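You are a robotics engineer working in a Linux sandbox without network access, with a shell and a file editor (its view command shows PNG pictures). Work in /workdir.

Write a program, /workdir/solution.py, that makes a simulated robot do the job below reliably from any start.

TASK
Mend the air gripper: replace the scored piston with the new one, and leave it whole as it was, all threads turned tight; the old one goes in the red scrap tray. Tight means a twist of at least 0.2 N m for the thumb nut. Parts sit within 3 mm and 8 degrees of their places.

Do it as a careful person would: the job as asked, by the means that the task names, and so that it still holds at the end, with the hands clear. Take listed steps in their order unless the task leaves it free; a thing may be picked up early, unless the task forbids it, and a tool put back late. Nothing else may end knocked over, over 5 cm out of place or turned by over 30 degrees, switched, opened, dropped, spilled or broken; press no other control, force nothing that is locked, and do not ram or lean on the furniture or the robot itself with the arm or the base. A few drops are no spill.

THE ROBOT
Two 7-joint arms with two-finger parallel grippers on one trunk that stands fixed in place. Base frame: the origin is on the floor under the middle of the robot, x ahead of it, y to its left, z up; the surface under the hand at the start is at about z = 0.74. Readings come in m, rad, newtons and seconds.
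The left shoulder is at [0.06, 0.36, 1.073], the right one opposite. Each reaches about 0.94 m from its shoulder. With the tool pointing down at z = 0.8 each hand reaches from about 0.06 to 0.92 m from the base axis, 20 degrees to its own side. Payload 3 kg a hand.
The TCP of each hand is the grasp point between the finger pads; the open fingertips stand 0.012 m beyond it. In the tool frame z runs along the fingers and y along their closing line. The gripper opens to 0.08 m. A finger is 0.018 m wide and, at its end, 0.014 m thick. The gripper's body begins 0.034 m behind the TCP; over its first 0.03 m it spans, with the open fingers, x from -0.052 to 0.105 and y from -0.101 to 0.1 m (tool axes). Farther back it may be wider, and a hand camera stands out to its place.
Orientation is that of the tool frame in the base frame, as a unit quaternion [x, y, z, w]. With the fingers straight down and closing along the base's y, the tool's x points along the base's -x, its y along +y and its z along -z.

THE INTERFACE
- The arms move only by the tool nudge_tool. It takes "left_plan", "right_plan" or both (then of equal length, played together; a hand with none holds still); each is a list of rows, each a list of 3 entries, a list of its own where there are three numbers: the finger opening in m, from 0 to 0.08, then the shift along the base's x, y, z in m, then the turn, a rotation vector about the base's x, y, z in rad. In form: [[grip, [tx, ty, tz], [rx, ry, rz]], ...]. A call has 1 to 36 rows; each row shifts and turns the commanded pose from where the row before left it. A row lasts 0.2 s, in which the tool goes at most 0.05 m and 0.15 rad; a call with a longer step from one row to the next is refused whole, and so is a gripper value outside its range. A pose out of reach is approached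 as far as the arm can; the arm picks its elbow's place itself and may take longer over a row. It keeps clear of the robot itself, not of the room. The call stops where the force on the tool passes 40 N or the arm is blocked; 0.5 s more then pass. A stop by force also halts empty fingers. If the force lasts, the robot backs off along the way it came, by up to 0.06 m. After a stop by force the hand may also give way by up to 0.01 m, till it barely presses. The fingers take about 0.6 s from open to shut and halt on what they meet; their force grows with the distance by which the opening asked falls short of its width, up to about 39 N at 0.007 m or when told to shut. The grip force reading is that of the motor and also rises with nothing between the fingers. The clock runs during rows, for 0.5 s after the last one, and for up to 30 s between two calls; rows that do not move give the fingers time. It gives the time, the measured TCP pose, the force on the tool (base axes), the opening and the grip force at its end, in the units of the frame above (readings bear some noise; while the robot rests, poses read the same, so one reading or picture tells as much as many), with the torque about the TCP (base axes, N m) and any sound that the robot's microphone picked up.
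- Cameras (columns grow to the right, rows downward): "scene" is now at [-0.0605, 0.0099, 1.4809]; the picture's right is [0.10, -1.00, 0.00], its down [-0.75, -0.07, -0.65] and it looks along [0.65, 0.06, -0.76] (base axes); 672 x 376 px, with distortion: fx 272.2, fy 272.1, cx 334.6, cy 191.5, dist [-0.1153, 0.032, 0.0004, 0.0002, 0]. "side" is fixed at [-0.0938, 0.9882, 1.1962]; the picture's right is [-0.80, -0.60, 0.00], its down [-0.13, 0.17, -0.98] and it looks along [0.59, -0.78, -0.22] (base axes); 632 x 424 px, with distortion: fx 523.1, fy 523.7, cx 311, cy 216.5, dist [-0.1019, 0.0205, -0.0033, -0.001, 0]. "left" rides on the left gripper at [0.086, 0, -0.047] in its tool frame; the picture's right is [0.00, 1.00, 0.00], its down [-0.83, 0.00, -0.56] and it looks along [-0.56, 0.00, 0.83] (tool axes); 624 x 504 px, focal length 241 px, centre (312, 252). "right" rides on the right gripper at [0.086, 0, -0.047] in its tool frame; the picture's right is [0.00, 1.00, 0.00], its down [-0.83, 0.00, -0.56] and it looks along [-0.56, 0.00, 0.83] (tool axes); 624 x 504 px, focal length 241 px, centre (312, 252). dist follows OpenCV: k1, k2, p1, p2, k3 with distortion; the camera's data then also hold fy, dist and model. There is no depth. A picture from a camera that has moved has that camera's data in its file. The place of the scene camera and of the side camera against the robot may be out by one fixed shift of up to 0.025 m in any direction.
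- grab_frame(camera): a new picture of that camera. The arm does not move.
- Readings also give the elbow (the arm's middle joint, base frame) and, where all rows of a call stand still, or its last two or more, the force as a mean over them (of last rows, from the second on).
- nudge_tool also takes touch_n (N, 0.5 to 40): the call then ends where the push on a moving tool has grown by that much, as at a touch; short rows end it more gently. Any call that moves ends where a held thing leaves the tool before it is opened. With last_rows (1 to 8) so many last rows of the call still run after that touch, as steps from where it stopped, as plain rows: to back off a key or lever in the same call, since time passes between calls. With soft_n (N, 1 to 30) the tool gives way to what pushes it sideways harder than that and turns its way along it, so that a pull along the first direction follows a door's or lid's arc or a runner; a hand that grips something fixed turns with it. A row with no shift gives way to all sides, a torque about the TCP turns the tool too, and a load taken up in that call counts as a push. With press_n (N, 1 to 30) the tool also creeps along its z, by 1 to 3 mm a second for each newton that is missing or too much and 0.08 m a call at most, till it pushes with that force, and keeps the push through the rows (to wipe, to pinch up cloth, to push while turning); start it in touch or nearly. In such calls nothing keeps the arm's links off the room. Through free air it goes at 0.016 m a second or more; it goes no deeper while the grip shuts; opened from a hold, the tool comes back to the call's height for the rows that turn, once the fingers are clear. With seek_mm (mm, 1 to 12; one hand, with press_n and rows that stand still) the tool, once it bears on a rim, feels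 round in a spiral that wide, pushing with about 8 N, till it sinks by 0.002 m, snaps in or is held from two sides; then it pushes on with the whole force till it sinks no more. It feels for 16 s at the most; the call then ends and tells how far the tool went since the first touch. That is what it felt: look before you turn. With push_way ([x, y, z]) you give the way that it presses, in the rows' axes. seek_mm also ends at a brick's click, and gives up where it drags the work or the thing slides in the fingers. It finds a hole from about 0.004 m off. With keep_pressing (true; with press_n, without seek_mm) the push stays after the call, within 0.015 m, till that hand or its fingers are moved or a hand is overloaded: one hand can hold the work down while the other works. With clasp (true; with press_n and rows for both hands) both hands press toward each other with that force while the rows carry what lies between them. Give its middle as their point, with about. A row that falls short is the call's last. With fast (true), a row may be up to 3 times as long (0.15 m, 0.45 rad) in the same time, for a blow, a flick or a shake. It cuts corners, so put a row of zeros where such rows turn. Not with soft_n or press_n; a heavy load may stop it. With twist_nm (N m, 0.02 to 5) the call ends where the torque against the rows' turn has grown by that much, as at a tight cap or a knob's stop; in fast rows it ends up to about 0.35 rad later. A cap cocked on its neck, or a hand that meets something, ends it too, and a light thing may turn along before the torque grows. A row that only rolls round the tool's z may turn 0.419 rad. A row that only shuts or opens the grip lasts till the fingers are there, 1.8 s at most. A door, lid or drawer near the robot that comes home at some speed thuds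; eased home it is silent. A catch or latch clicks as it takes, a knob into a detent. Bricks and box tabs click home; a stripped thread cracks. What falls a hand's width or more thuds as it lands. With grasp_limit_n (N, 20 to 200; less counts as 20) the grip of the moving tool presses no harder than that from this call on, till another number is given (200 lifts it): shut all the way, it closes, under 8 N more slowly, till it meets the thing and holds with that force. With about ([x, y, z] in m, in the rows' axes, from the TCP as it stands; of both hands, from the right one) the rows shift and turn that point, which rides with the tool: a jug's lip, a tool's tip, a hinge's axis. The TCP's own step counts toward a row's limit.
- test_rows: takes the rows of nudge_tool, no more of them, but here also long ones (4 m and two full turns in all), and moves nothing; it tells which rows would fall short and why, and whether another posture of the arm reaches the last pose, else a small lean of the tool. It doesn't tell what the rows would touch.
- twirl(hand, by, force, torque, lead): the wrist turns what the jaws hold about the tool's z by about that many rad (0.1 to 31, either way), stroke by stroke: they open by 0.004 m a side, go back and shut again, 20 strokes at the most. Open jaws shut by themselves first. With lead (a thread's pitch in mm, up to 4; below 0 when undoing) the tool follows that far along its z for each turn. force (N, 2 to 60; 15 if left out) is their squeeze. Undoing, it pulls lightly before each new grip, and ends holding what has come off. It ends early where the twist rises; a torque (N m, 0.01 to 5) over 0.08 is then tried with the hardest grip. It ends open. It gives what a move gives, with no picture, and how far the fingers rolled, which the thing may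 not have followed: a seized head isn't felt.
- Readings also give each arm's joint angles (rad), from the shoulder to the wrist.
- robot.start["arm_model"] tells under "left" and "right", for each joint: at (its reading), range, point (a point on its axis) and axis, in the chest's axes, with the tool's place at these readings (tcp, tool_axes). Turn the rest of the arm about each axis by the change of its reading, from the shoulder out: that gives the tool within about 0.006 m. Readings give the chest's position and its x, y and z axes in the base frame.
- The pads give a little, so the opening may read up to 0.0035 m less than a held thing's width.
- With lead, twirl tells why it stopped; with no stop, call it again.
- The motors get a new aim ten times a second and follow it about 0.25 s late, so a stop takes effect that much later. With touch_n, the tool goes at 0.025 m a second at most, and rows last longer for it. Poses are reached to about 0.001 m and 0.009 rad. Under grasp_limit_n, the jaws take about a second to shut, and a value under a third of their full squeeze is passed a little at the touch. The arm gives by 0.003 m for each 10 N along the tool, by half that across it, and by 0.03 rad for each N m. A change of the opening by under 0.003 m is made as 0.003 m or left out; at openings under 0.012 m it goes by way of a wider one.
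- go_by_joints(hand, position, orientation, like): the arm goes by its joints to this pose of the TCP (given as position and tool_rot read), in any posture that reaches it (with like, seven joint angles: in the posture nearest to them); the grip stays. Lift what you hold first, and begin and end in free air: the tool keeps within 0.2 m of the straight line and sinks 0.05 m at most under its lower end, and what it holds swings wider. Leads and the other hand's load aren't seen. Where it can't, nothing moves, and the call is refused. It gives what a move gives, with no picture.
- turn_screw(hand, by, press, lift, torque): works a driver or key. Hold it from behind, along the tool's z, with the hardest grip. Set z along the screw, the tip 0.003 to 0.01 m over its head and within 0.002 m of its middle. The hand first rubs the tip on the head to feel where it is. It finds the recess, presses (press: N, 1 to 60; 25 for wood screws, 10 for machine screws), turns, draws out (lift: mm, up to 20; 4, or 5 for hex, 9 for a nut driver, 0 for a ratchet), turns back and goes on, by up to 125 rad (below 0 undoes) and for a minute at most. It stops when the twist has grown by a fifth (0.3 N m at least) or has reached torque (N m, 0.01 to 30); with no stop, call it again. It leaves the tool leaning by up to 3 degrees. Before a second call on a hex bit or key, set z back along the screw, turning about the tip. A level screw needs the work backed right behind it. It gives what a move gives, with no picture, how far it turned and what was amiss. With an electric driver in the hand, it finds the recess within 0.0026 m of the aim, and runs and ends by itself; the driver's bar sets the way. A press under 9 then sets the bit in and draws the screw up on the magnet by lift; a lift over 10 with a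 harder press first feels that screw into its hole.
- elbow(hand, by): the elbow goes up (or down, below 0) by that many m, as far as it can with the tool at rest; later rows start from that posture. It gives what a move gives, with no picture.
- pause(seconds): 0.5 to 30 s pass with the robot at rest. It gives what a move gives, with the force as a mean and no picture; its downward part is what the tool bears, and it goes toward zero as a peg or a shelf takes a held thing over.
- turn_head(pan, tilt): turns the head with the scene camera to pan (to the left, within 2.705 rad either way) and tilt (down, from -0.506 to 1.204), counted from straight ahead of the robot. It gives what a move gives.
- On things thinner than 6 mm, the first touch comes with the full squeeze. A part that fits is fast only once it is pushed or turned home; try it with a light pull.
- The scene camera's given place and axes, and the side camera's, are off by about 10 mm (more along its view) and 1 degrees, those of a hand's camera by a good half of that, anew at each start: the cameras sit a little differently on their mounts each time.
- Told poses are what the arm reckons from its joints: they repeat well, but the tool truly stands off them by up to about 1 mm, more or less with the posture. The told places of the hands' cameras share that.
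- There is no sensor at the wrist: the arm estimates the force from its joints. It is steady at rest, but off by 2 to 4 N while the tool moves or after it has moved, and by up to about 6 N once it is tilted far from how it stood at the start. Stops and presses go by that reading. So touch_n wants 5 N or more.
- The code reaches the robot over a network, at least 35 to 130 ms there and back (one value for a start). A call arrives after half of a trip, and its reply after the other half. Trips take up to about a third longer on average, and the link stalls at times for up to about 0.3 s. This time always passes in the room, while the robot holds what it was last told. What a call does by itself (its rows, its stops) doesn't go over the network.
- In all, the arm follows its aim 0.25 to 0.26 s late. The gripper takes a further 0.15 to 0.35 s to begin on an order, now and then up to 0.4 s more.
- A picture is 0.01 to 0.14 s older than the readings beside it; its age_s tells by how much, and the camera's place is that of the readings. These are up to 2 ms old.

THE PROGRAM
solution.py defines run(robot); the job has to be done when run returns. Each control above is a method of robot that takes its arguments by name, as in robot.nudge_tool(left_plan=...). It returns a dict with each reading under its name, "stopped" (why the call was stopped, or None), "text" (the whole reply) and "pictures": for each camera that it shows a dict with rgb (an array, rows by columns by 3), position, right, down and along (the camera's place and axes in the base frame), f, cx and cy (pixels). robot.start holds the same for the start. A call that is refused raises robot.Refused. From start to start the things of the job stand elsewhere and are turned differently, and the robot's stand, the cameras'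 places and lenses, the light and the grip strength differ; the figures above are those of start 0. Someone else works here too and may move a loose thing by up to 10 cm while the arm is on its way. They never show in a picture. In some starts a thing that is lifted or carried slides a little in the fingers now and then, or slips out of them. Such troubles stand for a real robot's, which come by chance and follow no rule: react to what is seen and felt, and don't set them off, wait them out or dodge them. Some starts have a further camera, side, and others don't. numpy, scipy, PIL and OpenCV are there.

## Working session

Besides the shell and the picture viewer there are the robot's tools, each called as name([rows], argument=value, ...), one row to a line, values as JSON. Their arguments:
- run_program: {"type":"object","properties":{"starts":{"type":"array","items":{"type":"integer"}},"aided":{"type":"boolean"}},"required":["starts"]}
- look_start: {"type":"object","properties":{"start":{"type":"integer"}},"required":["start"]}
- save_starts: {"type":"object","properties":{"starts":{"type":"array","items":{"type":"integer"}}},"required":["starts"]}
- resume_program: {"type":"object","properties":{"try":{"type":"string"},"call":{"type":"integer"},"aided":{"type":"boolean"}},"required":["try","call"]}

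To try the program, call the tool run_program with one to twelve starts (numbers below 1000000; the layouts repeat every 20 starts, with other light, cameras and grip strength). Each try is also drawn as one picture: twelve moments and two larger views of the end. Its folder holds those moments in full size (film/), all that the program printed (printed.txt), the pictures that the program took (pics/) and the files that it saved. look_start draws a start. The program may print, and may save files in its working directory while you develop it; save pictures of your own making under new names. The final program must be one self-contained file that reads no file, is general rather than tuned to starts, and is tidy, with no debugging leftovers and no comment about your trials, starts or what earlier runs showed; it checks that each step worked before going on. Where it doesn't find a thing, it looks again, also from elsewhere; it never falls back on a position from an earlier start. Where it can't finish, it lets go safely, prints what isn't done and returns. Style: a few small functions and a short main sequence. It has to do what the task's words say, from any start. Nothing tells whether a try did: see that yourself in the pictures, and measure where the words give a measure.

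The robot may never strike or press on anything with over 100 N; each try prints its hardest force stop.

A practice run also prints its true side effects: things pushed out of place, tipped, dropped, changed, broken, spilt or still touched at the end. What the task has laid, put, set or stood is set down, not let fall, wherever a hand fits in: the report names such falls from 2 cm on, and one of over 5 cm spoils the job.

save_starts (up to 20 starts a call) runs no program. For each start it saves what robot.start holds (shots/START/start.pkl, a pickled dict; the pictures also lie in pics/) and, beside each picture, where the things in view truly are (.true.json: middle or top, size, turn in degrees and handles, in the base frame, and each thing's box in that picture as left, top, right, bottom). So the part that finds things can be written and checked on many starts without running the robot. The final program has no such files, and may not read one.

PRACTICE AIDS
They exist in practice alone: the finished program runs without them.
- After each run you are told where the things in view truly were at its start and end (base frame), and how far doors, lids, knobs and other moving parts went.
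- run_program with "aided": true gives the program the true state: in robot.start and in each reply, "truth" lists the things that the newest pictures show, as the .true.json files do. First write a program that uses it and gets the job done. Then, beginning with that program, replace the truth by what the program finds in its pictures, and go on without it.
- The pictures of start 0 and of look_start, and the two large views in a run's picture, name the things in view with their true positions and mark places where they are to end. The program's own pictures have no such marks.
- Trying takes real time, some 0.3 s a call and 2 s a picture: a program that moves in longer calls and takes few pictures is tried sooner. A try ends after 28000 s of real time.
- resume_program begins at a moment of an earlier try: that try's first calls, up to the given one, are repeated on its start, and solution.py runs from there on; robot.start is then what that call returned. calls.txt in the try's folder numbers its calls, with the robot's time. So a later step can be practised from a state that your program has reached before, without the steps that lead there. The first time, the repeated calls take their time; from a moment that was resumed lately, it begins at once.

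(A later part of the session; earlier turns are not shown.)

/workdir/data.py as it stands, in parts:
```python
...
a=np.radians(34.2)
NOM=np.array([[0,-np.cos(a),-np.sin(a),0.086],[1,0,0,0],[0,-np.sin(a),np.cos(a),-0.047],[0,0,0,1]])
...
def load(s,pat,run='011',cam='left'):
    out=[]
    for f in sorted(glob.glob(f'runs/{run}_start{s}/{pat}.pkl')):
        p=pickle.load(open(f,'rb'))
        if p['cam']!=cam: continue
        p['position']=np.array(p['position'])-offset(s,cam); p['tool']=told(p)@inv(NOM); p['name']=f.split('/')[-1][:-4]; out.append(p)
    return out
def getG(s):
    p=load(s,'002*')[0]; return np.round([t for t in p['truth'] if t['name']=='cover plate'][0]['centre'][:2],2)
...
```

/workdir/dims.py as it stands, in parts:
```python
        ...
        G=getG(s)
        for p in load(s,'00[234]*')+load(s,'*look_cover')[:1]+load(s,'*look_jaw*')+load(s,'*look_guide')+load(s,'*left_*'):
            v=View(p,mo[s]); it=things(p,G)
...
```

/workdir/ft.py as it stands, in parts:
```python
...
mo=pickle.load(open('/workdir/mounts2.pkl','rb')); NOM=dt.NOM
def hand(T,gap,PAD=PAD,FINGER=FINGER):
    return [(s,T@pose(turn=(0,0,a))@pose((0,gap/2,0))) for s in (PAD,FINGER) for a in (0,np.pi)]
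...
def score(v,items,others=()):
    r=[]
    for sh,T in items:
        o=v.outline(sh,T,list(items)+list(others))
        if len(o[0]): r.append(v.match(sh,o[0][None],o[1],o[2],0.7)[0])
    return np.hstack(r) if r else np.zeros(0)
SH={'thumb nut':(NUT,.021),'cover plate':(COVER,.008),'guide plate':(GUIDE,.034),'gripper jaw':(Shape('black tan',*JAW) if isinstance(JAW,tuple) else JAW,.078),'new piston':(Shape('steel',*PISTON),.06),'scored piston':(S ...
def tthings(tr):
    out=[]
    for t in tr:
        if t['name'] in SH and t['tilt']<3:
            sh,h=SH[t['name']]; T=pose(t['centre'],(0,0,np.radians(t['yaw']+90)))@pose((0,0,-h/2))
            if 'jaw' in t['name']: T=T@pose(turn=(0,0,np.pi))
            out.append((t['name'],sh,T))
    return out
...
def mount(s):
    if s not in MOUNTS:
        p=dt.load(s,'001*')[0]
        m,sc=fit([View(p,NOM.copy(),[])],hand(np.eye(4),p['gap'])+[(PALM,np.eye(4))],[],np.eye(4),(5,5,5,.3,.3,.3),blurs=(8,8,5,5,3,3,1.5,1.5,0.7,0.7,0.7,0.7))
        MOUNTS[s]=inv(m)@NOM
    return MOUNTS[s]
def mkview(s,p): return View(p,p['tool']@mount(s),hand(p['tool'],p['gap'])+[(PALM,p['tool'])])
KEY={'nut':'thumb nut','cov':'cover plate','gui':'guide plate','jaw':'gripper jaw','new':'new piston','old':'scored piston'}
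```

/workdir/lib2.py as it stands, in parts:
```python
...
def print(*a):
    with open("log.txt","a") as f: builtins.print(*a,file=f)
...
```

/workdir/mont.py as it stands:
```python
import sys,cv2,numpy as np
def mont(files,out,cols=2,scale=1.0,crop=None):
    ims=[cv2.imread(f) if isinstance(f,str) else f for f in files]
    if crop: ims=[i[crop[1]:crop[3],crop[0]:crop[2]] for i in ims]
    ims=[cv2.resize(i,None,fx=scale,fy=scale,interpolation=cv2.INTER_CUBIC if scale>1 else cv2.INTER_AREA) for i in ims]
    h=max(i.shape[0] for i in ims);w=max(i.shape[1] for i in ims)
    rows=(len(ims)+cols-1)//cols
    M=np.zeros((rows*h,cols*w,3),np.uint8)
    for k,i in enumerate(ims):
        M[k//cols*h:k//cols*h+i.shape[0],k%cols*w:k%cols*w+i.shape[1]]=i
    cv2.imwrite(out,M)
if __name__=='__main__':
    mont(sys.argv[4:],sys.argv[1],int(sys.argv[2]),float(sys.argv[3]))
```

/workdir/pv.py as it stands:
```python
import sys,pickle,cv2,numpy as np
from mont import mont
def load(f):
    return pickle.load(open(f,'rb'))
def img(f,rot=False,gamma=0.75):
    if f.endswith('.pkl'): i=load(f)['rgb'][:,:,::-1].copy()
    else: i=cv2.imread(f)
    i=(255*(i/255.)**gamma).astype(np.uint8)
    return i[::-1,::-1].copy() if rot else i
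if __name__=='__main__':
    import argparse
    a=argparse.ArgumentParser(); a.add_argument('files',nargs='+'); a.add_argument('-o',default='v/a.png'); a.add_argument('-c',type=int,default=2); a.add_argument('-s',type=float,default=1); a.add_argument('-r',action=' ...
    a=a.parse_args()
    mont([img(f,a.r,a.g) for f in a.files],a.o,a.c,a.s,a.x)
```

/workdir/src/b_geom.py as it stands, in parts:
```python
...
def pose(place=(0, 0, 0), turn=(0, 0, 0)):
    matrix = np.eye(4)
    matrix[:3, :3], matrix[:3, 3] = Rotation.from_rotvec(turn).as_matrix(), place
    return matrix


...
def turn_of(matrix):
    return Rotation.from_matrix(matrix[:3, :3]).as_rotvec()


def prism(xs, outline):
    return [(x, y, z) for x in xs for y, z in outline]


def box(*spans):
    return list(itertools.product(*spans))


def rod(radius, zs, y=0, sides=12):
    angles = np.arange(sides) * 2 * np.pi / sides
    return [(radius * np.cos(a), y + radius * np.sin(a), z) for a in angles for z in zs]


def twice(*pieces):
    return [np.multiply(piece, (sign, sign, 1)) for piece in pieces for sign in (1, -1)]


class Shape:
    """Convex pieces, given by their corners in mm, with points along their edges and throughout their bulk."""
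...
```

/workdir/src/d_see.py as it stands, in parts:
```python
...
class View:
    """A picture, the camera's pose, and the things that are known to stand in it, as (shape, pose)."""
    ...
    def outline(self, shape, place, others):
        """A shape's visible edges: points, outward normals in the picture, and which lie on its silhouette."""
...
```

View /workdir/v/a.png

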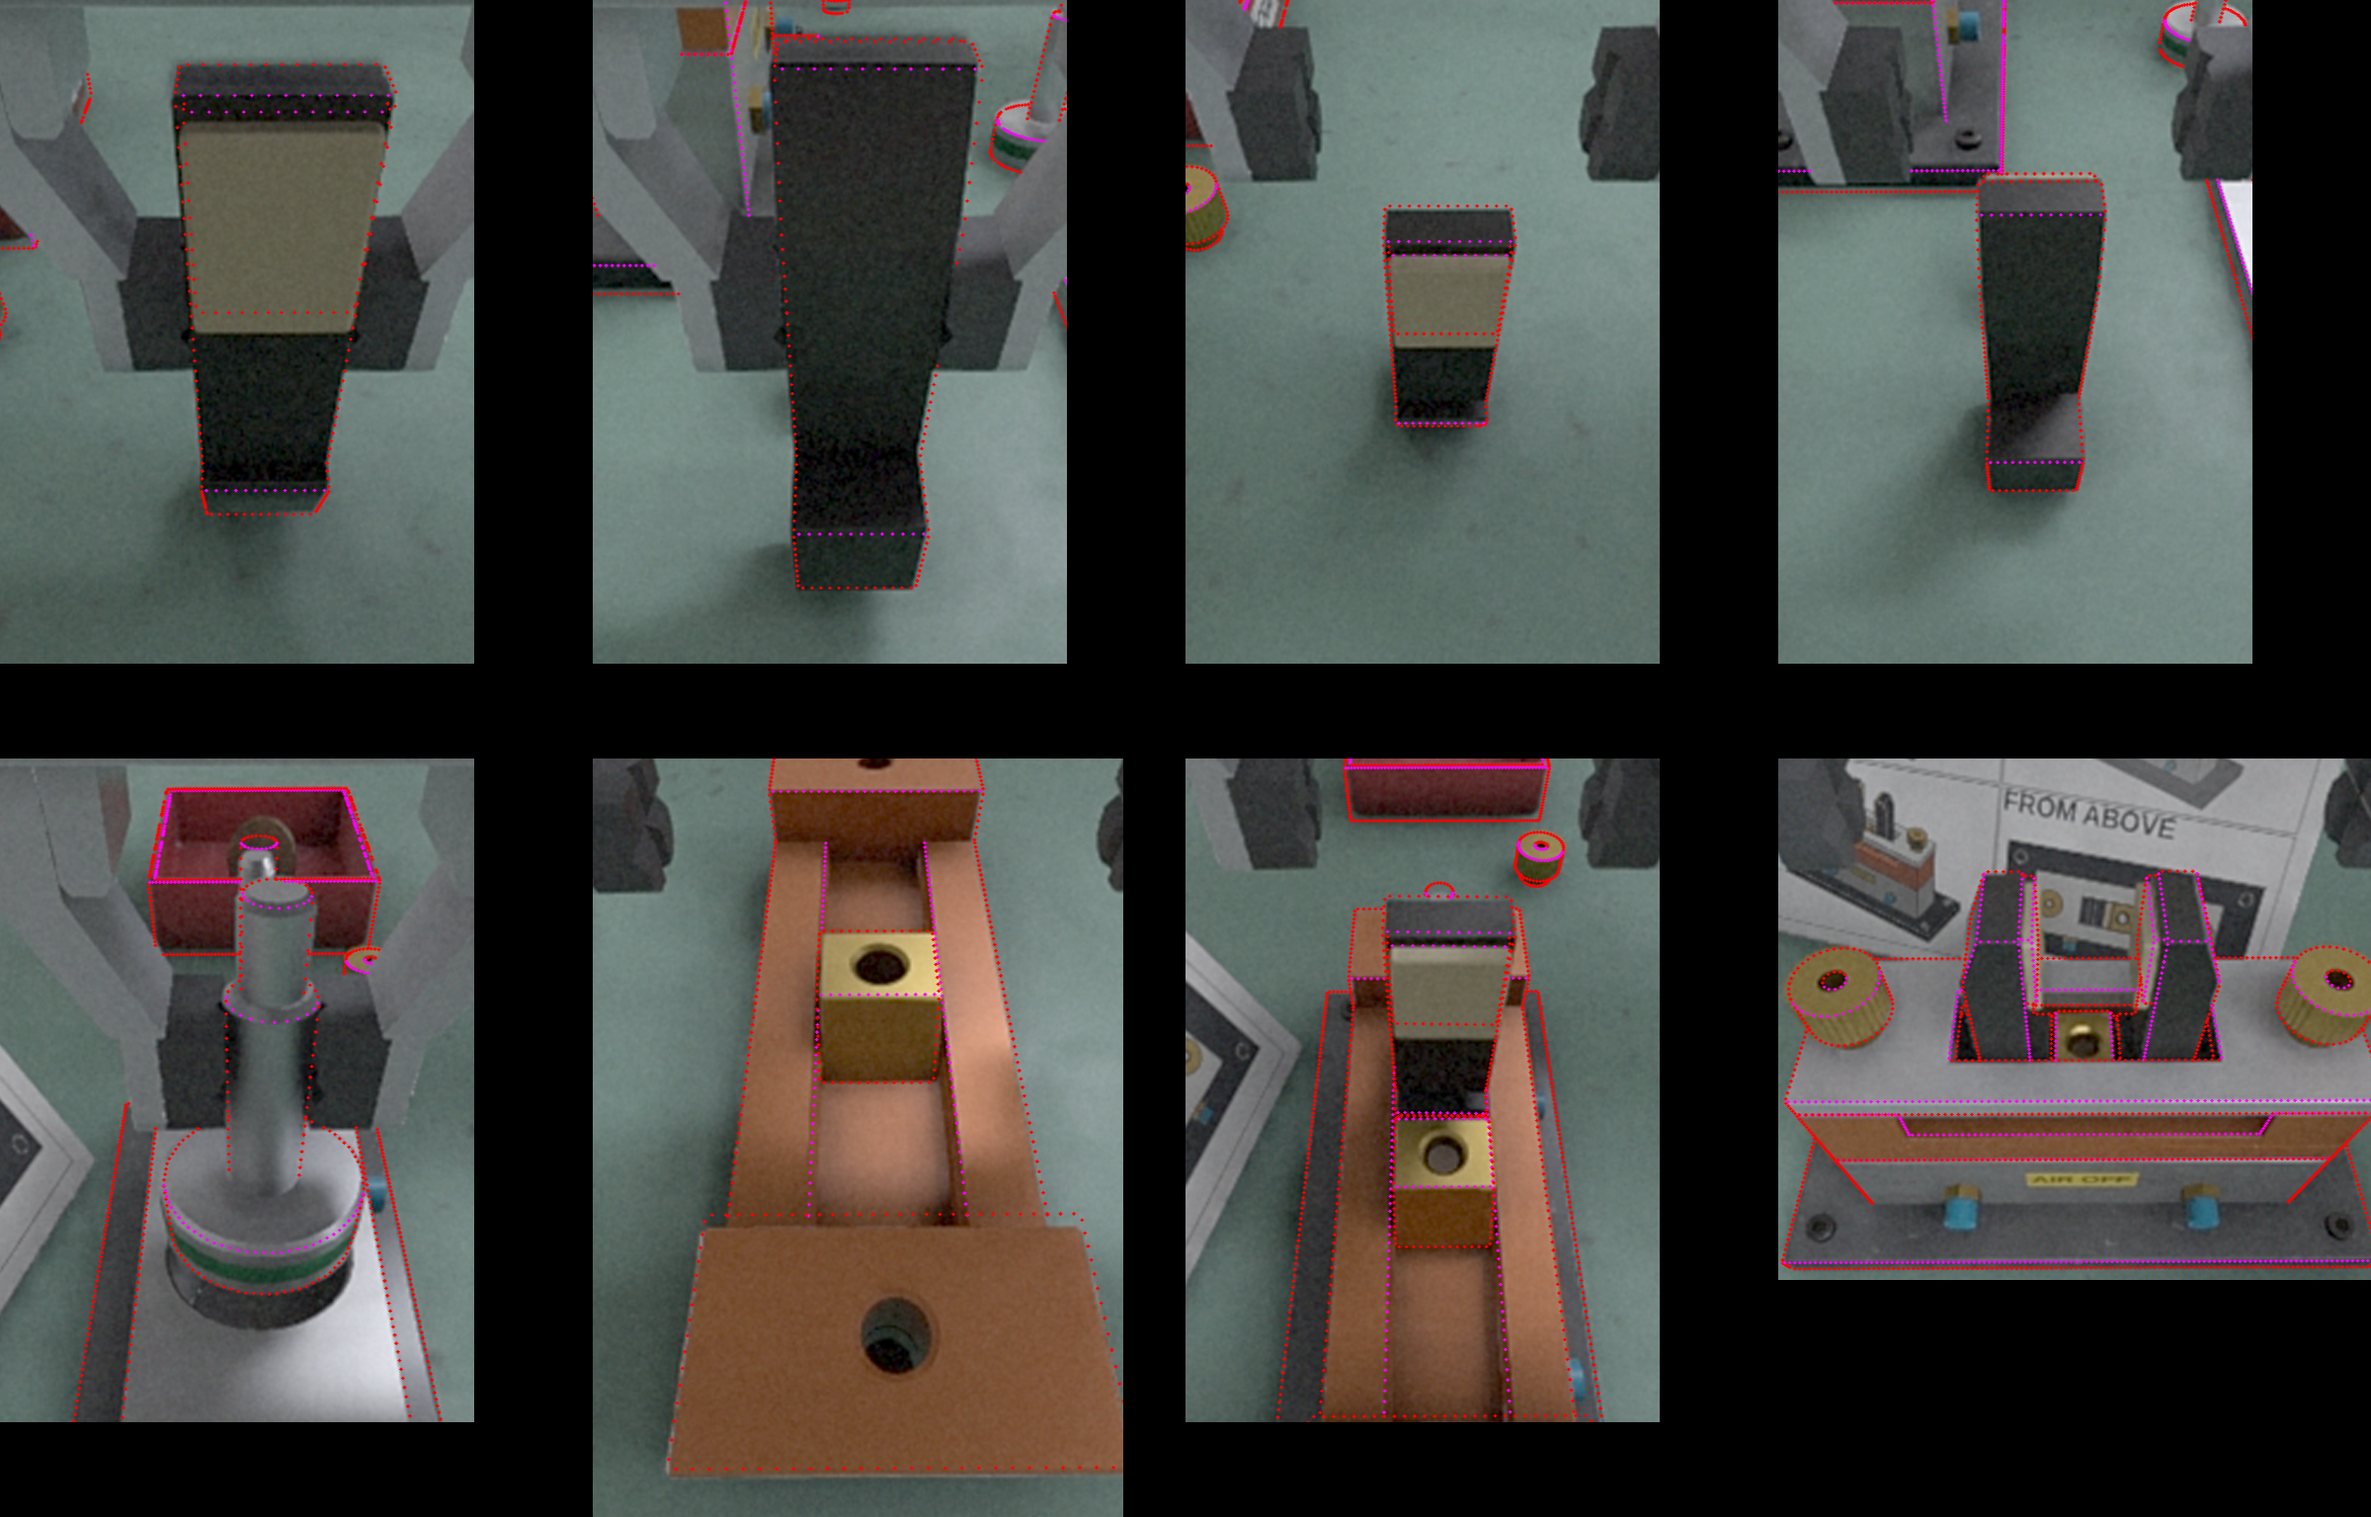

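```bash
cd /workdir; cat > tune.py <<'E'
from ft import *
import sys
which=sys.argv[1]
D={'jaw':(dict(x=12,a=-10.5,b=19.5,c=-19.5,h=19,f=-13.5,k=1.5,kz=63,t=-4,top=78,px=11.5,p=-16,p0=50,p1=76),
   lambda d:Shape('black tan',prism((-d.x,d.x),[(d.a,0),(d.b,0),(d.b,d.h),(d.c,d.h)]),prism((-d.x,d.x),[(d.f,d.h),(d.k,d.h),(d.k,d.kz),(d.t,d.top),(d.f,d.top)]),box((-d.px,d.px),(d.p,d.f),(d.p0,d.p1))),'gripper jaw','jaw'),
 'guide':(dict(x=27,y=85,h=12,w=13.4,wh=20,e=57,top=34),
   lambda d:Shape('orange',box((-d.x,d.x),(-d.y,d.y),(0,d.h)),*twice(box((d.w,d.x),(-d.e,d.e),(d.h,d.wh)),box((-d.x,d.x),(d.e,d.y),(d.h,d.top)))),'guide plate','guide'),
 'cover':(dict(x=27,y=85,w=13.4,e=40.3,top=8,b=0),
   lambda d:Shape('steel',*twice(box((d.w,d.x),(-d.e,d.e),(d.b,d.top)),box((-d.x,d.x),(d.e,d.y),(d.b,d.top)))),'cover plate','cover'),
 'piston':(dict(r=19.5,h=14,sr=19.9,s0=4,s1=9.5,r1=6.9,z1=47,r2=4.7,top=59.5),
   lambda d:Shape('steel',rod(d.r,(0,d.h),sides=20),rod(d.sr,(d.s0,d.s1),sides=20),rod(d.r1,(d.h,d.z1)),rod(d.r2,(d.z1,d.top))),'new piston','new'),
 'nut':(dict(r=8.5,h=7,R=12.5,top=21,hole=3.6),
   lambda d:Shape('brass',rod(d.r,(0,d.h)),rod(d.R,(d.h,d.top),sides=20),rod(d.hole,(-0.15,d.top+.15))),'thumb nut','nut'),
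 'body':(dict(X=50,Y=116,H=10,x=27,y=85,top=56,r=4,st=108,bore=20.5),
   lambda d:Shape('steel black',box((-d.X,d.X),(-d.Y,d.Y),(0,d.H)),box((-d.x,d.x),(-d.y,d.y),(d.H,d.top)),*twice(rod(d.r,(d.top,d.st),y=70)),rod(d.bore,(30,d.top+.15),sides=20)),'body','old')}
F,mk0,name,key=D[which]; mk=lambda d:mk0(type('D',(),d))
V=[]
for s in (0,6,8,13,14,15,19):
    G=dt.getG(s)
    ps=dt.load(s,f'*_{key}*')
    ps=[p for p in ps if 'grip' not in p['name'] or which=='piston']
    if which!='piston': ps=ps[s%2::2] if len(ps)>6 else ps
    if which in('jaw','guide','body'): ps+=dt.load(s,'00[34]*')[s%2:][:1]
    if which=='body': ps+=dt.load(s,'*left_new')+dt.load(s,'*look_cover')[:1]
    if which=='piston': ps+=dt.load(s,'*look_old')
    for p in ps:
        v=View(p,p['tool']@NOM@mo[s],hand(p['tool'],p['gap'])+[(PALM,p['tool'])]); v.rgb=v.rgb.copy()
        T=tthings(p['truth'])+[('body',BODY,pose((*G,TABLE)))]
        mine=[t[2] for t in T if t[0]==name and np.linalg.norm(t[2][:3,3]-p['tool'][:3,3])<0.25]
        if mine: V.append((v,mine,[t[1:] for t in T if t[0]!=name]))
    if len(V)>44: break
print(len(V))
def total(d):
    global RANDOM
    sh=mk(d); RANDOM=np.random.default_rng(0)
    r=np.hstack([score(v,[(sh,T) for T in mine],oth) for v,mine,oth in V]); return (r-0.4).sum()/len(V)
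for it,st in enumerate((0.7,0.3)):
    for k in F:
        vals=F[k]+st*np.arange(-2,3); sc=[total({**F,k:x}) for x in vals]; F[k]=round(float(vals[np.argmax(sc)]),2)
    print(which,F,round(max(sc),1),flush=True)
E
(for w in jaw cover nut; do timeout 500 python3 tune.py $w; done > /tmp/a.txt 2>&1 &  for w in guide piston body; do timeout 500 python3 tune.py $w; done > /tmp/b.txt 2>&1; wait); cat /tmp/a.txt /tmp/b.txt
```

```text
49
jaw {'x': 12.0, 'a': -9.8, 'b': 18.8, 'c': -18.8, 'h': 20.4, 'f': -14.2, 'k': 0.8, 'kz': 64.4, 't': -4.7, 'top': 78.0, 'px': 11.5, 'p': -17.4, 'p0': 51.4, 'p1': 77.4} 78.4
jaw {'x': 12.0, 'a': -9.5, 'b': 19.4, 'c': -19.1, 'h': 20.4, 'f': -14.8, 'k': 0.5, 'kz': 64.7, 't': -4.7, 'top': 78.0, 'px': 11.5, 'p': -17.1, 'p0': 50.8, 'p1': 77.7} 80.2
36
cover {'x': 27.0, 'y': 85.0, 'w': 13.4, 'e': 40.3, 'top': 8.7, 'b': 0.0} 196.7
cover {'x': 27.0, 'y': 85.3, 'w': 13.4, 'e': 40.3, 'top': 8.4, 'b': 0.6} 200.8
28
nut {'r': 8.5, 'h': 8.4, 'R': 13.2, 'top': 21.0, 'hole': 4.3} 44.2
nut {'r': 8.8, 'h': 9.0, 'R': 12.9, 'top': 21.3, 'hole': 4.0} 50.4
43
guide {'x': 26.3, 'y': 85.0, 'h': 12.0, 'w': 13.4, 'wh': 20.0, 'e': 56.3, 'top': 34.0} 82.7
guide {'x': 26.6, 'y': 85.3, 'h': 12.0, 'w': 13.7, 'wh': 19.7, 'e': 56.3, 'top': 34.0} 86.2
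35
piston {'r': 19.5, 'h': 12.6, 'sr': 19.9, 's0': 4.7, 's1': 10.9, 'r1': 6.9, 'z1': 47.0, 'r2': 5.4, 'top': 59.5} 42.6
piston {'r': 19.5, 'h': 12.0, 'sr': 19.9, 's0': 4.7, 's1': 11.5, 'r1': 6.9, 'z1': 47.0, 'r2': 5.1, 'top': 59.2} 45.9
25
body {'X': 50.0, 'Y': 115.3, 'H': 10.0, 'x': 27.0, 'y': 84.3, 'top': 56.0, 'r': 4.0, 'st': 106.6, 'bore': 20.5} 117.2
body {'X': 50.0, 'Y': 115.3, 'H': 10.0, 'x': 27.0, 'y': 84.3, 'top': 55.7, 'r': 4.0, 'st': 106.3, 'bore': 20.8} 117.2
```

```bash
cd /workdir; sed -i "s/dict(x=12,a=-10.5.*p1=76),/dict(x=12,a=-9.5,b=19.4,c=-19.2,h=20.3,f=-14.6,k=0.5,kz=64.6,t=-4.7,top=78,px=11.3,p=-16.5,p0=50,p1=75),/; s/dict(r=19.5,h=14,.*top=59.5),/dict(r=19.5,h=14.5,sr=19.8,s0=4.5,s1=11,r1=6.9,z1=47,r2=5,top=59.3),/" tune.py; (timeout 500 python3 tune.py jaw > /tmp/a.txt 2>&1 &  timeout 500 python3 tune.py piston > /tmp/b.txt 2>&1; wait); cat /tmp/a.txt /tmp/b.txt; r=runs/011_start15; timeout 60 python3 pv.py $r/034* $r/033* $r/022* -r -c 3 -s 4 -x 232 20 392 270
```

```text
49
jaw {'x': 12.0, 'a': -9.5, 'b': 19.4, 'c': -19.9, 'h': 21.7, 'f': -13.9, 'k': 0.5, 'kz': 63.9, 't': -4.7, 'top': 78.0, 'px': 11.3, 'p': -17.9, 'p0': 50.7, 'p1': 75.7} 78.5
jaw {'x': 12.0, 'a': -9.2, 'b': 19.4, 'c': -19.9, 'h': 21.7, 'f': -14.5, 'k': 0.2, 'kz': 63.9, 't': -4.4, 'top': 78.0, 'px': 11.3, 'p': -17.6, 'p0': 51.3, 'p1': 75.7} 79.7
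35
piston {'r': 19.5, 'h': 13.1, 'sr': 19.8, 's0': 4.5, 's1': 12.4, 'r1': 6.9, 'z1': 47.0, 'r2': 5.0, 'top': 59.3} 47.3
piston {'r': 19.5, 'h': 12.8, 'sr': 19.8, 's0': 4.2, 's1': 12.4, 'r1': 6.9, 'z1': 47.0, 'r2': 5.0, 'top': 59.3} 48.2
```

View /workdir/v/a.png

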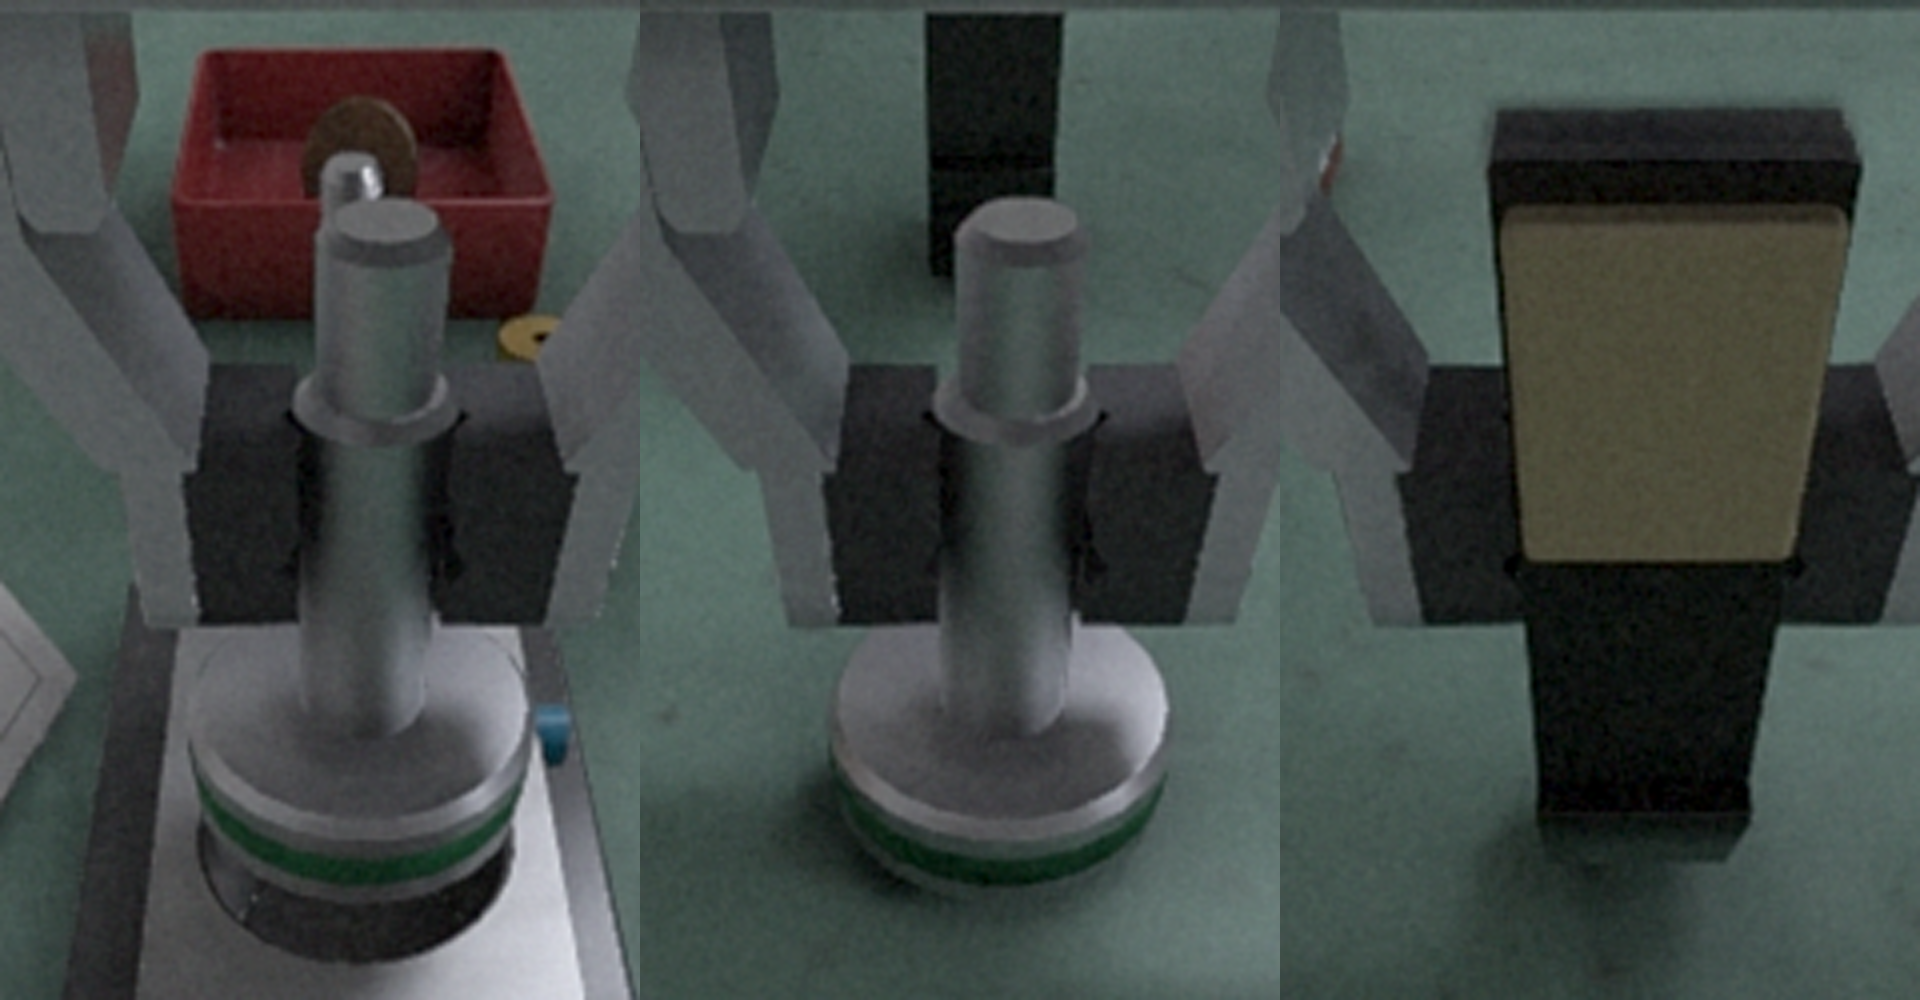

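```bash
cd /workdir; python3 - <<'E'
s=open('src/b_geom.py').read()
s=s.replace('''def rod(radius, zs, y=0, sides=12):
    angles = np.arange(sides) * 2 * np.pi / sides
    return [(radius * np.cos(a), y + radius * np.sin(a), z) for a in angles for z in zs]
''','''def lathe(*outline, y=0):
    angles = np.linspace(0, 2 * np.pi, 10 + int(outline[0][0] / 2) * 2, endpoint=False)
    return [(radius * np.cos(a), y + radius * np.sin(a), z) for a in angles for radius, z in outline]
''')
open('src/b_geom.py','w').write(s)
open('src/c_shapes.py','w').write('''BODY = Shape("steel black", box((-50, 50), (-115.3, 115.3), (0, 10)), box((-27, 27), (-84.6, 84.6), (10, 56)),
             lathe((20.6, 24), (20.6, 56.15)), *twice(lathe((4, 56), (4, 106.5), (2.2, 110), y=70)))
GUIDE = Shape("orange", box((-26.7, 26.7), (-85.2, 85.2), (0, 12)),
              *twice(box((13.6, 26.7), (-56.3, 56.3), (12, 19.8)), box((-26.7, 26.7), (56.3, 85.2), (12, 34))))
COVER = Shape("steel", *twice(box((13.4, 27), (-40.3, 40.3), (0.3, 8.3)), box((-27, 27), (40.3, 85.2), (0.3, 8.3))))
NUT = Shape("brass", lathe((8.8, 0), (8.8, 9)), lathe((12.9, 9), (12.9, 21.2)), lathe((4, -0.15), (4, 21.35)))
WEDGE = Shape("brass", prism((-12, 12), [(-18.5, 0), (18.5, 0), (9, 17), (-9, 17)]))
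JAW = (prism((-12, 12), [(-9.4, 0), (19.4, 0), (19.4, 21), (-19.6, 21)]),
       prism((-12, 12), [(-14.5, 21), (0.4, 21), (0.4, 64), (-4.5, 78), (-14.5, 78)]),
       box((-11.3, 11.3), (-17.3, -14.5), (51, 75.7)))
PISTON = (lathe((19.5, 0), (19.5, 12.5), (17.8, 14)), lathe((19.9, 4.5), (19.9, 9.5)),
          lathe((6.9, 14), (6.9, 46.5), (5, 48)), lathe((5, 48), (5, 58.5), (3.8, 60)))
TRAY = Shape("red", box((-57, 57), (-72, 72), (0, 4)),
             *twice(box((57, 60), (-75, 75), (0, 35)), box((-57, 57), (72, 75), (0, 35))))
PAD = Shape("black", box((-8.6, 8.6), (0, 9.6), (-5.7, 9.7)))
FINGER = Shape("steel", box((-8.6, 8.6), (9.6, 14.7), (-5.7, 9.9)), box((-9.8, 9.8), (12, 26.4), (-37, -23.4)),
               prism((-9.8, 9.8), [(8.5, -5.7), (15.2, -5.7), (26.4, -23.4), (17.6, -23.4)]))
PALM = Shape("steel", box((-20, 20), (-101, 101), (-100, -36)))
''')
s=open('tune.py').read()
i=s.index(" 'piston':"); j=s.index("F,mk0")
s=s[:i]+''' 'piston':(dict(b=0,r=19.5,h=12.5,cr=17.8,ch=14,sr=19.9,s0=4.5,s1=9.5,r1=6.9,z1=46.5,z2=48,r2=5,z3=58.5,r3=3.8,top=60),
   lambda d:Shape('steel',lathe((d.r,d.b),(d.r,d.h),(d.cr,d.ch)),lathe((d.sr,d.s0),(d.sr,d.s1)),lathe((d.r1,d.ch),(d.r1,d.z1),(d.r2,d.z2)),lathe((d.r2,d.z2),(d.r2,d.z3),(d.r3,d.top))),'new piston','new'),
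 'wedge':(dict(x=12,a=18.5,b=9,z0=0,top=17,hole=5.5),
   lambda d:Shape('brass',prism((-d.x,d.x),[(-d.a,d.z0),(d.a,d.z0),(d.b,d.top),(-d.b,d.top)]),lathe((d.hole,d.z0-.15),(d.hole,d.top+.15))),'brass wedge','guide'),
 'nut':(dict(b=0,r=8.8,h=9,R=12.9,top=21.2,hole=4),
   lambda d:Shape('brass',lathe((d.r,d.b),(d.r,d.h)),lathe((d.R,d.h),(d.R,d.top)),lathe((d.hole,d.b-0.15),(d.hole,d.top+.15))),'thumb nut','nut')}
'''+s[j:]
s=s.replace("(0.7,0.3)","(0.4,0.3)")
open('tune.py','w').write(s)
s=open('ft.py').read()
s=s.replace("            if 'jaw' in t","            if 'nut' in t['name'] and T[2,3]<0.742: T[2,3]=0.74\n            if 'nut' in t['name'] and abs(T[2,3]-0.838)<0.001: T[2,3]=0.838\n            if 'jaw' in t")
open('ft.py','w').write(s)
E
((timeout 500 python3 tune.py wedge; timeout 500 python3 tune.py nut) > /tmp/a.txt 2>&1 &  timeout 500 python3 tune.py piston > /tmp/b.txt 2>&1; wait); cat /tmp/a.txt /tmp/b.txt
```

```text
36
wedge {'x': 12.0, 'a': 18.1, 'b': 9.0, 'z0': 0.4, 'top': 16.6, 'hole': 5.5} 30.4
wedge {'x': 12.0, 'a': 18.1, 'b': 9.0, 'z0': 0.1, 'top': 16.6, 'hole': 5.5} 30.5
28
nut {'b': 0.4, 'r': 8.8, 'h': 8.6, 'R': 12.9, 'top': 21.2, 'hole': 4.8} 39.4
nut {'b': 0.4, 'r': 8.8, 'h': 8.6, 'R': 12.6, 'top': 21.2, 'hole': 4.5} 42.3
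35
piston {'b': 0.4, 'r': 19.5, 'h': 12.5, 'cr': 18.2, 'ch': 14.0, 'sr': 19.9, 's0': 4.9, 's1': 10.3, 'r1': 6.9, 'z1': 46.9, 'z2': 48.4, 'r2': 5.0, 'z3': 59.3, 'r3': 3.8, 'top': 60.4} 50.5
piston {'b': 0.4, 'r': 19.5, 'h': 12.5, 'cr': 18.2, 'ch': 14.0, 'sr': 20.2, 's0': 5.2, 's1': 10.9, 'r1': 6.9, 'z1': 46.9, 'z2': 49.0, 'r2': 5.0, 'z3': 59.0, 'r3': 3.8, 'top': 60.4} 53.9
```

```bash
cd /workdir; python3 - <<'E'
s=open('src/c_shapes.py').read()
import re
s=re.sub(r'NUT = .*','NUT = Shape("brass", lathe((8.8, 0.2), (8.8, 8.5)), lathe((12.7, 8.5), (12.7, 21.1)), lathe((4.5, 0), (4.5, 21.3)))',s)
s=re.sub(r'WEDGE = .*','WEDGE = Shape("brass", prism((-12, 12), [(-18.1, 0), (18.1, 0), (9, 16.7), (-9, 16.7)]), lathe((5.5, 0), (5.5, 16.9)))',s)
s=re.sub(r'PISTON = .*\n.*','''PISTON = (lathe((19.5, 0.2), (19.5, 12.4), (18.2, 14)), lathe((20, 5), (20, 10.6)),
          lathe((6.9, 14), (6.9, 46.8), (5, 48.7)), lathe((5, 48.7), (5, 58.9), (3.8, 60.2)))''',s)
open('src/c_shapes.py','w').write(s)
E
time timeout 560 python3 t2.py
```

```text
('cov', 'hand', 'body') 6 mean [-0.1 -1.   0.1 -0.3 -0.1 -0. ] sd [0.6 0.3 0.9 0.3 0.2 0.4] match [0.83 0.85 0.9  0.94]
('cov', 'hand', 'table') 8 mean [-0.  -0.4  0.1 -0.1  0.  -0.1] sd [0.4 0.5 0.3 0.3 0.1 0.3] match [0.85 0.86 0.9  0.91]
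('cov', 'rest', 'body') 15 mean [-0.2 -0.2  0.7 -0.   0.1  0. ] sd [0.6 0.8 0.5 0.4 0.3 0.2] match [0.96 1.02 1.05 1.08]
('cov', 'rest', 'table') 15 mean [-0.2 -0.1  0.6 -0.   0.1 -0. ] sd [0.7 0.7 0.4 0.5 0.2 0.3] match [0.92 0.95 0.99 1.03]
('gui', 'hand', 'body') 6 mean [-0.1 -0.3 -0.3  0.1 -0.1  0.1] sd [0.3 0.5 0.5 0.5 0.1 0.1] match [0.6  0.64 0.68 0.74]
('gui', 'hand', 'table') 9 mean [ 0.1 -0.4 -0.4  0.1 -0.  -0. ] sd [0.4 0.3 0.3 0.4 0.2 0.1] match [0.57 0.62 0.66 0.75]
('gui', 'rest', 'body') 15 mean [ 0.1 -1.  -0.5 -0.4 -0.4  0.1] sd [0.4 0.9 0.4 0.4 0.3 0.2] match [0.77 0.78 0.83 0.88]
('gui', 'rest', 'table') 15 mean [ 0.3 -0.6 -0.7 -0.1 -0.4  0.1] sd [0.5 0.7 0.3 0.4 0.2 0.2] match [0.72 0.77 0.83 0.88]
('jaw', 'hand', 'body') 12 mean [-0.2 -1.3  0.   0.3  0.1  0.1] sd [0.5 0.8 0.6 0.5 0.2 0.1] match [0.7  0.72 0.77 0.83]
('jaw', 'hand', 'table') 18 mean [ 0.1 -1.1 -0.   0.4 -0.  -0. ] sd [0.3 0.9 0.5 0.5 0.1 0.1] match [0.8  0.84 0.88 1.04]
('jaw', 'rest', 'body') 30 mean [-0.4 -0.   0.1  0.   0.3  0.1] sd [0.6 1.3 0.3 0.6 0.4 0.8] match [0.73 0.79 0.85 0.98]
('jaw', 'rest', 'table') 30 mean [ 0.  -1.3 -0.9 -0.1 -0.1 -0.3] sd [0.6 1.1 0.3 0.7 0.2 0.6] match [0.8  0.88 0.94 1.07]
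('new', 'hand', 'body') 6 mean [-0.  -0.4  1.3 -2.1  0.   0. ] sd [0.5 1.3 0.2 0.9 0.3 0. ] match [0.53 0.54 0.57 0.64]
('new', 'rest', 'body') 6 mean [ 0.   0.3  0.4 -0.2 -0.1  0. ] sd [0.5 0.5 0.1 0.2 0.3 0. ] match [0.49 0.57 0.63 0.66]
('new', 'rest', 'table') 8 mean [ 0.3 -0.5  0.1 -0.6 -0.   0. ] sd [1.  0.9 0.3 0.4 0.4 0. ] match [0.62 0.68 0.69 0.71]
('nut', 'hand', 'body') 11 mean [ 0.4 -0.2 -0.4  0.2  0.5  0. ] sd [0.7 0.4 0.5 0.3 0.5 0. ] match [0.75 0.78 0.81 0.83]
('nut', 'hand', 'table') 18 mean [ 0.  -0.4 -0.   0.1  0.   0. ] sd [0.4 0.7 0.6 0.5 0.1 0. ] match [0.8  0.82 0.84 0.86]
('nut', 'rest', 'table') 30 mean [ 0.  -0.1  0.  -0.  -0.2  0. ] sd [0.5 0.8 0.3 0.2 0.2 0. ] match [0.81 0.88 0.9  0.95]
('old', 'rest', 'body') 6 mean [ 0.1  0.3  0.4 -0.2 -0.   0. ] sd [0.4 0.7 0.4 0.2 0.2 0. ] match [0.63 0.63 0.69 0.73]
0 020_look_jaw- [-0.3  3.2 -0.1  1.5  0.1  0.1] 0.91
6 034_over_new [ 1.  -3.1  1.2 -3.7 -0.6  0. ] 0.57
6 042_over_jaw- [ 0.6 -2.8  0.9 -1.1 -0.2 -0. ] 0.76
17 016_look_jaw+ [-0.  -3.4  0.8 -0.8 -0.2  0. ] 0.75
17 024_look_guide [ 0.1 -2.8  0.5 -1.1 -0.4  0.2] 0.77
17 040_look_jaw- [-0.1 -3.9 -0.8 -1.  -0.4  0.9] 0.89
17 044_look_jaw+ [ 0.3 -3.3 -0.7 -0.1 -0.2 -0.3] 1.07
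17 019_left_jaw+ [ 0.  -2.8 -0.7 -0.2 -0.1 -0.6] 1.02
17 023_left_jaw- [-0.1 -3.5 -1.  -1.5 -0.3 -0.2] 0.88
17 022_over_jaw- [ 0.2 -2.7 -0.  -1.  -0.2  0.1] 0.83
17 042_over_jaw- [-0.1 -2.8 -0.9 -0.3 -0.  -0. ] 0.78
19 032_look_new [ 2.7  0.1 -0.2  0.1 -1.1  0. ] 0.62
19 023_left_jaw- [-1.  -2.6 -1.1 -1.9 -0.  -0.5] 0.83
19 022_over_jaw- [ 0.3 -2.9 -1.3 -0.2 -0.1  0. ] 0.81
real	0m50.660s
user	0m50.334s
sys	0m1.607s
```

```bash
cd /workdir; cat > t4.py <<'E'
from ft import *
import collections
def whole(A):
    J=SH['gripper jaw'][0]
    return [(BODY,A),(GUIDE,A@pose((0,0,.056))),(COVER,A@pose((0,0,.09))),(WEDGE,A@pose((0,0,.0712))),(NUT,A@pose((0,.07,.098))),(NUT,A@pose((0,-.07,.098))),(J,A@pose((0,.0305,.068))),(J,A@pose((0,-.0305,.068),(0,0,np.pi)))]
for s in dt.S:
    A=pose((*dt.getG(s),TABLE)); e=mount(s)@inv(NOM@mo[s]); print(s,'mount err',np.degrees(turn_of(e)).round(2),end=' | ')
    for p in dt.load(s,'00[234]*'):
        v=mkview(s,p); t0=time.time()
        m,sc=fit([v],whole(A),[],A@pose((0,0,.07)),(2,2,2,.5,.5,.5))
        print(np.degrees(p['tool'][:3,:3].T@turn_of(m)).round(2),((m@A@pose((0,0,.07)))[:3,3]*1000-(A@pose((0,0,.07)))[:3,3]*1000).round(1),round(sc,2),end=' | ')
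    print(round(time.time()-t0,1))
R=collections.defaultdict(list)
for s in (0,2,6,8,13,14,15,17,19):
    G=dt.getG(s); A=pose((*G,TABLE))
    for p in dt.load(s,'*over_*'):
        kind,n=p['name'].split('_')[1:]
        T=tthings(p['truth']); c=[t for t in T if t[0]==KEY[n[:3]]]
        if not c: continue
        t=min(c,key=lambda t:np.linalg.norm(t[2][:3,3]-p['tool'][:3,3]))
        if np.linalg.norm(t[2][:2,3]-p['tool'][:2,3])>0.08 or np.linalg.norm(t[2][:2,3]-G)>0.075: continue
        order=['new','gui','jaw-','jaw+','cov','nut-','nut+']; k=order.index(n if n in order else n[:3])
        W=whole(A); grp=[W[0]]+[(SH['new piston'][0],A@pose((0,0,.024))),W[1],W[7],W[6],W[2],W[5],W[4]][:k]+([W[3]] if k>1 else [])
        v=mkview(s,p); fr=p['tool']
        m,sc=fit([v],[t[1:]],grp,fr,(3,.5,4,.5,4,.5)); P=m@t[2]
        m2,sc2=fit([v],grp,[(t[1],P)],A@pose((0,0,.07)),(2,2,1,0,0,.5))
        e=(inv(m2)@P-t[2])[:3,3]*1000
        R[n].append(np.r_[e,np.degrees(turn_of(inv(m2)@m)),(m2@A-A)[:3,3]*1000,sc2])
for k in R: a=np.array(R[k]); print(k,len(a),'mean',a.mean(0).round(1),'sd',a.std(0).round(1),a[:,-1].min().round(2))
E
time timeout 560 python3 t4.py
```

```text
0 mount err [ 0.03 -0.03 -0.2 ] | [-0.07 -0.52 -0.18] [ 0.8  0.8 -0.2] 0.79 | [-0.24 -0.02 -0.2 ] [0.5 0.5 0.3] 0.85 | [ 0.04  0.06 -0.21] [0.4 0.8 0.2] 0.7 | 0.6
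2 mount err [ 0.33 -0.44  0.49] | [ 0.11 -0.73  0.23] [ 1.8 -0.7 -0.1] 0.83 | [-0.03 -0.26  0.23] [ 0.1 -1.4  0.4] 0.86 | [ 0.18 -0.25  0.24] [-0.7 -0.2  0.1] 0.75 | 0.6
3 mount err [-0.03 -0.15 -0.31] | [-0.13 -0.62 -0.19] [ 1.2  0.3 -0.3] 0.69 | [-0.31 -0.27 -0.35] [ 1.  -0.4  0.1] 0.74 | [-0.   -0.2  -0.34] [-0.6 -0.6  0.2] 0.64 | 0.5
5 mount err [ 0.24 -0.04  0.31] | [ 0.11 -0.54  0.26] [ 1.  -0.8  0.3] 0.75 | [-0.05 -0.14  0.21] [-0.1 -0.4  0.4] 0.81 | [-0.06  0.13  0.19] [ 0.  -0.3  0.3] 0.68 | 0.5
6 mount err [0.04 0.41 0.26] | [0.1  0.12 0.12] [ 0.4 -1.3 -0.3] 0.77 | [-0.01  0.16  0.12] [-0.4  0.1 -0.3] 0.88 | [-0.03  0.23 -0.01] [0.6 0.4 0.3] 0.69 | 0.5
8 mount err [0.33 0.38 0.08] | [ 0.31 -0.2   0.11] [-0.6 -1.8 -0.1] 0.77 | [0.1  0.09 0.02] [-0.9  0.5 -0. ] 0.81 | [ 0.08  0.07 -0.09] [-0.5 -0.3  0.1] 0.7 | 0.6
10 mount err [0.05 0.77 0.13] | [0.04 0.03 0.14] [-1.5  0.4 -1.2] 0.77 | [-0.21  0.28  0.04] [-1.   1.4 -0.3] 0.79 | [ 0.19 -0.   -0.06] [ 0.1  0.6 -0.4] 0.7 | 0.6
13 mount err [-0.09 -0.06 -0.1 ] | [-0.04 -0.45 -0.19] [ 1.3  0.1 -0.1] 0.74 | [-0.34 -0.04 -0.33] [0.6 0.5 0. ] 0.81 | [ 0.11  0.18 -0.06] [ 0.2  0.2 -0.1] 0.67 | 0.6
14 mount err [0.17 0.05 0.13] | [ 0.04 -0.37 -0.09] [ 0.7 -0.6 -0.3] 0.79 | [-0.28  0.07 -0.12] [0.2 0.  0.5] 0.83 | [0.13 0.02 0.02] [-0.1 -0.2  0.1] 0.72 | 0.5
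15 mount err [ 0.07  0.11 -0.16] | [ 0.1  -0.39 -0.05] [ 0.1 -0.1 -0.1] 0.75 | [-0.07 -0.26 -0.12] [-0.1 -0.1  0.5] 0.85 | [ 0.01 -0.03 -0.28] [-0.6 -0.2  0. ] 0.7 | 0.5
17 mount err [-0.15 -0.77 -0.09] | [ 0.02 -1.21 -0.23] [ 3.  -0.2  0.9] 0.74 | [-0.11 -0.71 -0.24] [ 1.2 -1.7  0.3] 0.81 | [-0.01 -0.51  0.18] [-1.2 -1.5  0.1] 0.68 | 0.6
19 mount err [-0.06 -0.55 -0.  ] | [ 0.03 -0.91  0.06] [ 2.3 -0.5 -0.5] 0.73 | [-0.32 -0.64 -0.  ] [ 0.7 -1.5  0. ] 0.78 | [-0.   -0.43  0.05] [-1.3 -0.5 -0.4] 0.67 | 0.5
new 6 mean [-0.  -0.2  1.5 -2.3  0.  -0.   0.  -0.2 -0.1  0.6] sd [0.7 1.6 0.5 1.3 0.3 0.2 0.6 1.1 0.2 0. ] 0.58
guide 6 mean [-0.4  0.1  0.3  0.1 -0.  -0.2  0.4 -0.3 -0.7  0.7] sd [0.5 1.4 0.9 0.4 0.1 0.2 0.6 1.6 0.6 0.1] 0.53
jaw- 6 mean [-0.6 -0.6  0.2  0.1 -0.   0.   0.5 -0.9 -0.3  0.7] sd [0.4 0.8 0.5 0.6 0.1 0.2 0.6 0.9 0.4 0. ] 0.7
jaw+ 6 mean [-0.4  0.1  0.3  0.7  0.1  0.1  0.3 -0.9 -0.2  0.6] sd [0.4 1.  0.4 0.4 0.2 0.2 0.4 1.  0.4 0. ] 0.59
cover 6 mean [-0.4  0.6  0.4 -0.2 -0.  -0.   0.3 -1.6 -0.3  0.7] sd [0.6 0.8 0.9 0.4 0.1 0.3 0.5 1.  0.3 0. ] 0.63
nut- 6 mean [-0.5  0.   0.5  0.1  0.3 -0.1  0.7 -0.1 -0.8  0.6] sd [0.4 0.4 0.5 0.3 0.7 0.2 0.7 0.8 0.4 0. ] 0.55
nut+ 5 mean [-0.1  0.6 -0.1  0.4  0.6  0.   0.7 -0.8 -0.3  0.7] sd [0.4 0.4 0.4 0.2 0.3 0.2 0.9 0.3 0.3 0. ] 0.61
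real	0m42.789s
user	0m43.675s
sys	0m0.926s
```

```bash
cd /workdir; grep -n "PIC 031_left_old" -A6 runs/011_start15/log.txt | cut -c1-200; awk 'NR>=118 && NR<=132' runs/011_start15/calls.txt | cut -c1-150; grep -n "PIC 0[0-3][0-9]_left" runs/011_start15/log.txt | cut -c1-150
```

```text
121:  PIC 031_left_old scored [560, -292, 758] y120 t108
122-[go] t=220.4 p=[559.4 -307.3 950.8] e=[-0.2 -0.2 0.8] rv=[-0.1 -0.1 -90.0] F=[-0.4 -0.3 -1.1] M=[-0.01 -0.08 -0.30] gap=40.0 gf=0.1 
123-[go] t=222.4 p=[400.0 -499.9 1100.2] e=[-0.0 0.1 0.2] rv=[0.0 -0.1 -89.8] F=[0.0 0.6 -0.6] M=[-0.08 -0.04 -0.20] gap=40.0 gf=0.1 
124-[go] t=225.7 p=[421.7 57.8 829.4] e=[-0.3 -0.2 -0.6] rv=[0.1 -0.1 -90.1] F=[1.1 -0.8 0.4] M=[-0.01 0.21 0.08] gap=39.9 gf=0.1 
125-  PIC 032_look_new 
126-[go] t=227.1 p=[421.8 58.1 780.3] e=[-0.2 0.1 0.3] rv=[0.1 -0.1 -90.1] F=[-1.2 -0.3 0.2] M=[-0.04 -0.05 -0.01] gap=39.9 gf=0.0 
127-[grip] t=228.3 p=[421.7 58.0 780.4] e=[-0.3 0.0 0.4] rv=[0.1 -0.1 -90.1] F=[-1.0 -0.5 0.5] M=[-0.06 -0.01 0.00] gap=13.5 gf=43.8 
118 236.1 s nudge_tool
119 236.2 s grab_frame
120 239.4 s nudge_tool
121 239.5 s grab_frame
122 240.9 s nudge_tool
123 242.5 s nudge_tool
124 242.6 s grab_frame
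125 247.0 s nudge_tool
126 247.0 s grab_frame
127 251.1 s nudge_tool
128 252.2 s nudge_tool
129 253.4 s nudge_tool
130 253.4 s grab_frame
131 255.9 s nudge_tool
132 256.0 s grab_frame
31:  PIC 008_left_nut+ nut [510, 211, 750] y-73 t0
51:  PIC 011_left_nut- nut [509, -161, 750] y-146 t0
64:  PIC 015_left_cover cover [410, 189, 744] y-90 t0
77:  PIC 019_left_jaw+ jaw [510, 271, 779] y90 t0
90:  PIC 023_left_jaw- jaw [420, -90, 779] y-90 t0
103:  PIC 027_left_guide guide [300, 150, 757] y-90 t0; wedge [301, 150, 761] y-90 t0
121:  PIC 031_left_old scored [560, -292, 758] y120 t108
136:  PIC 035_left_new new [570, 50, 794] y112 t0
149:  PIC 039_left_guide 
```

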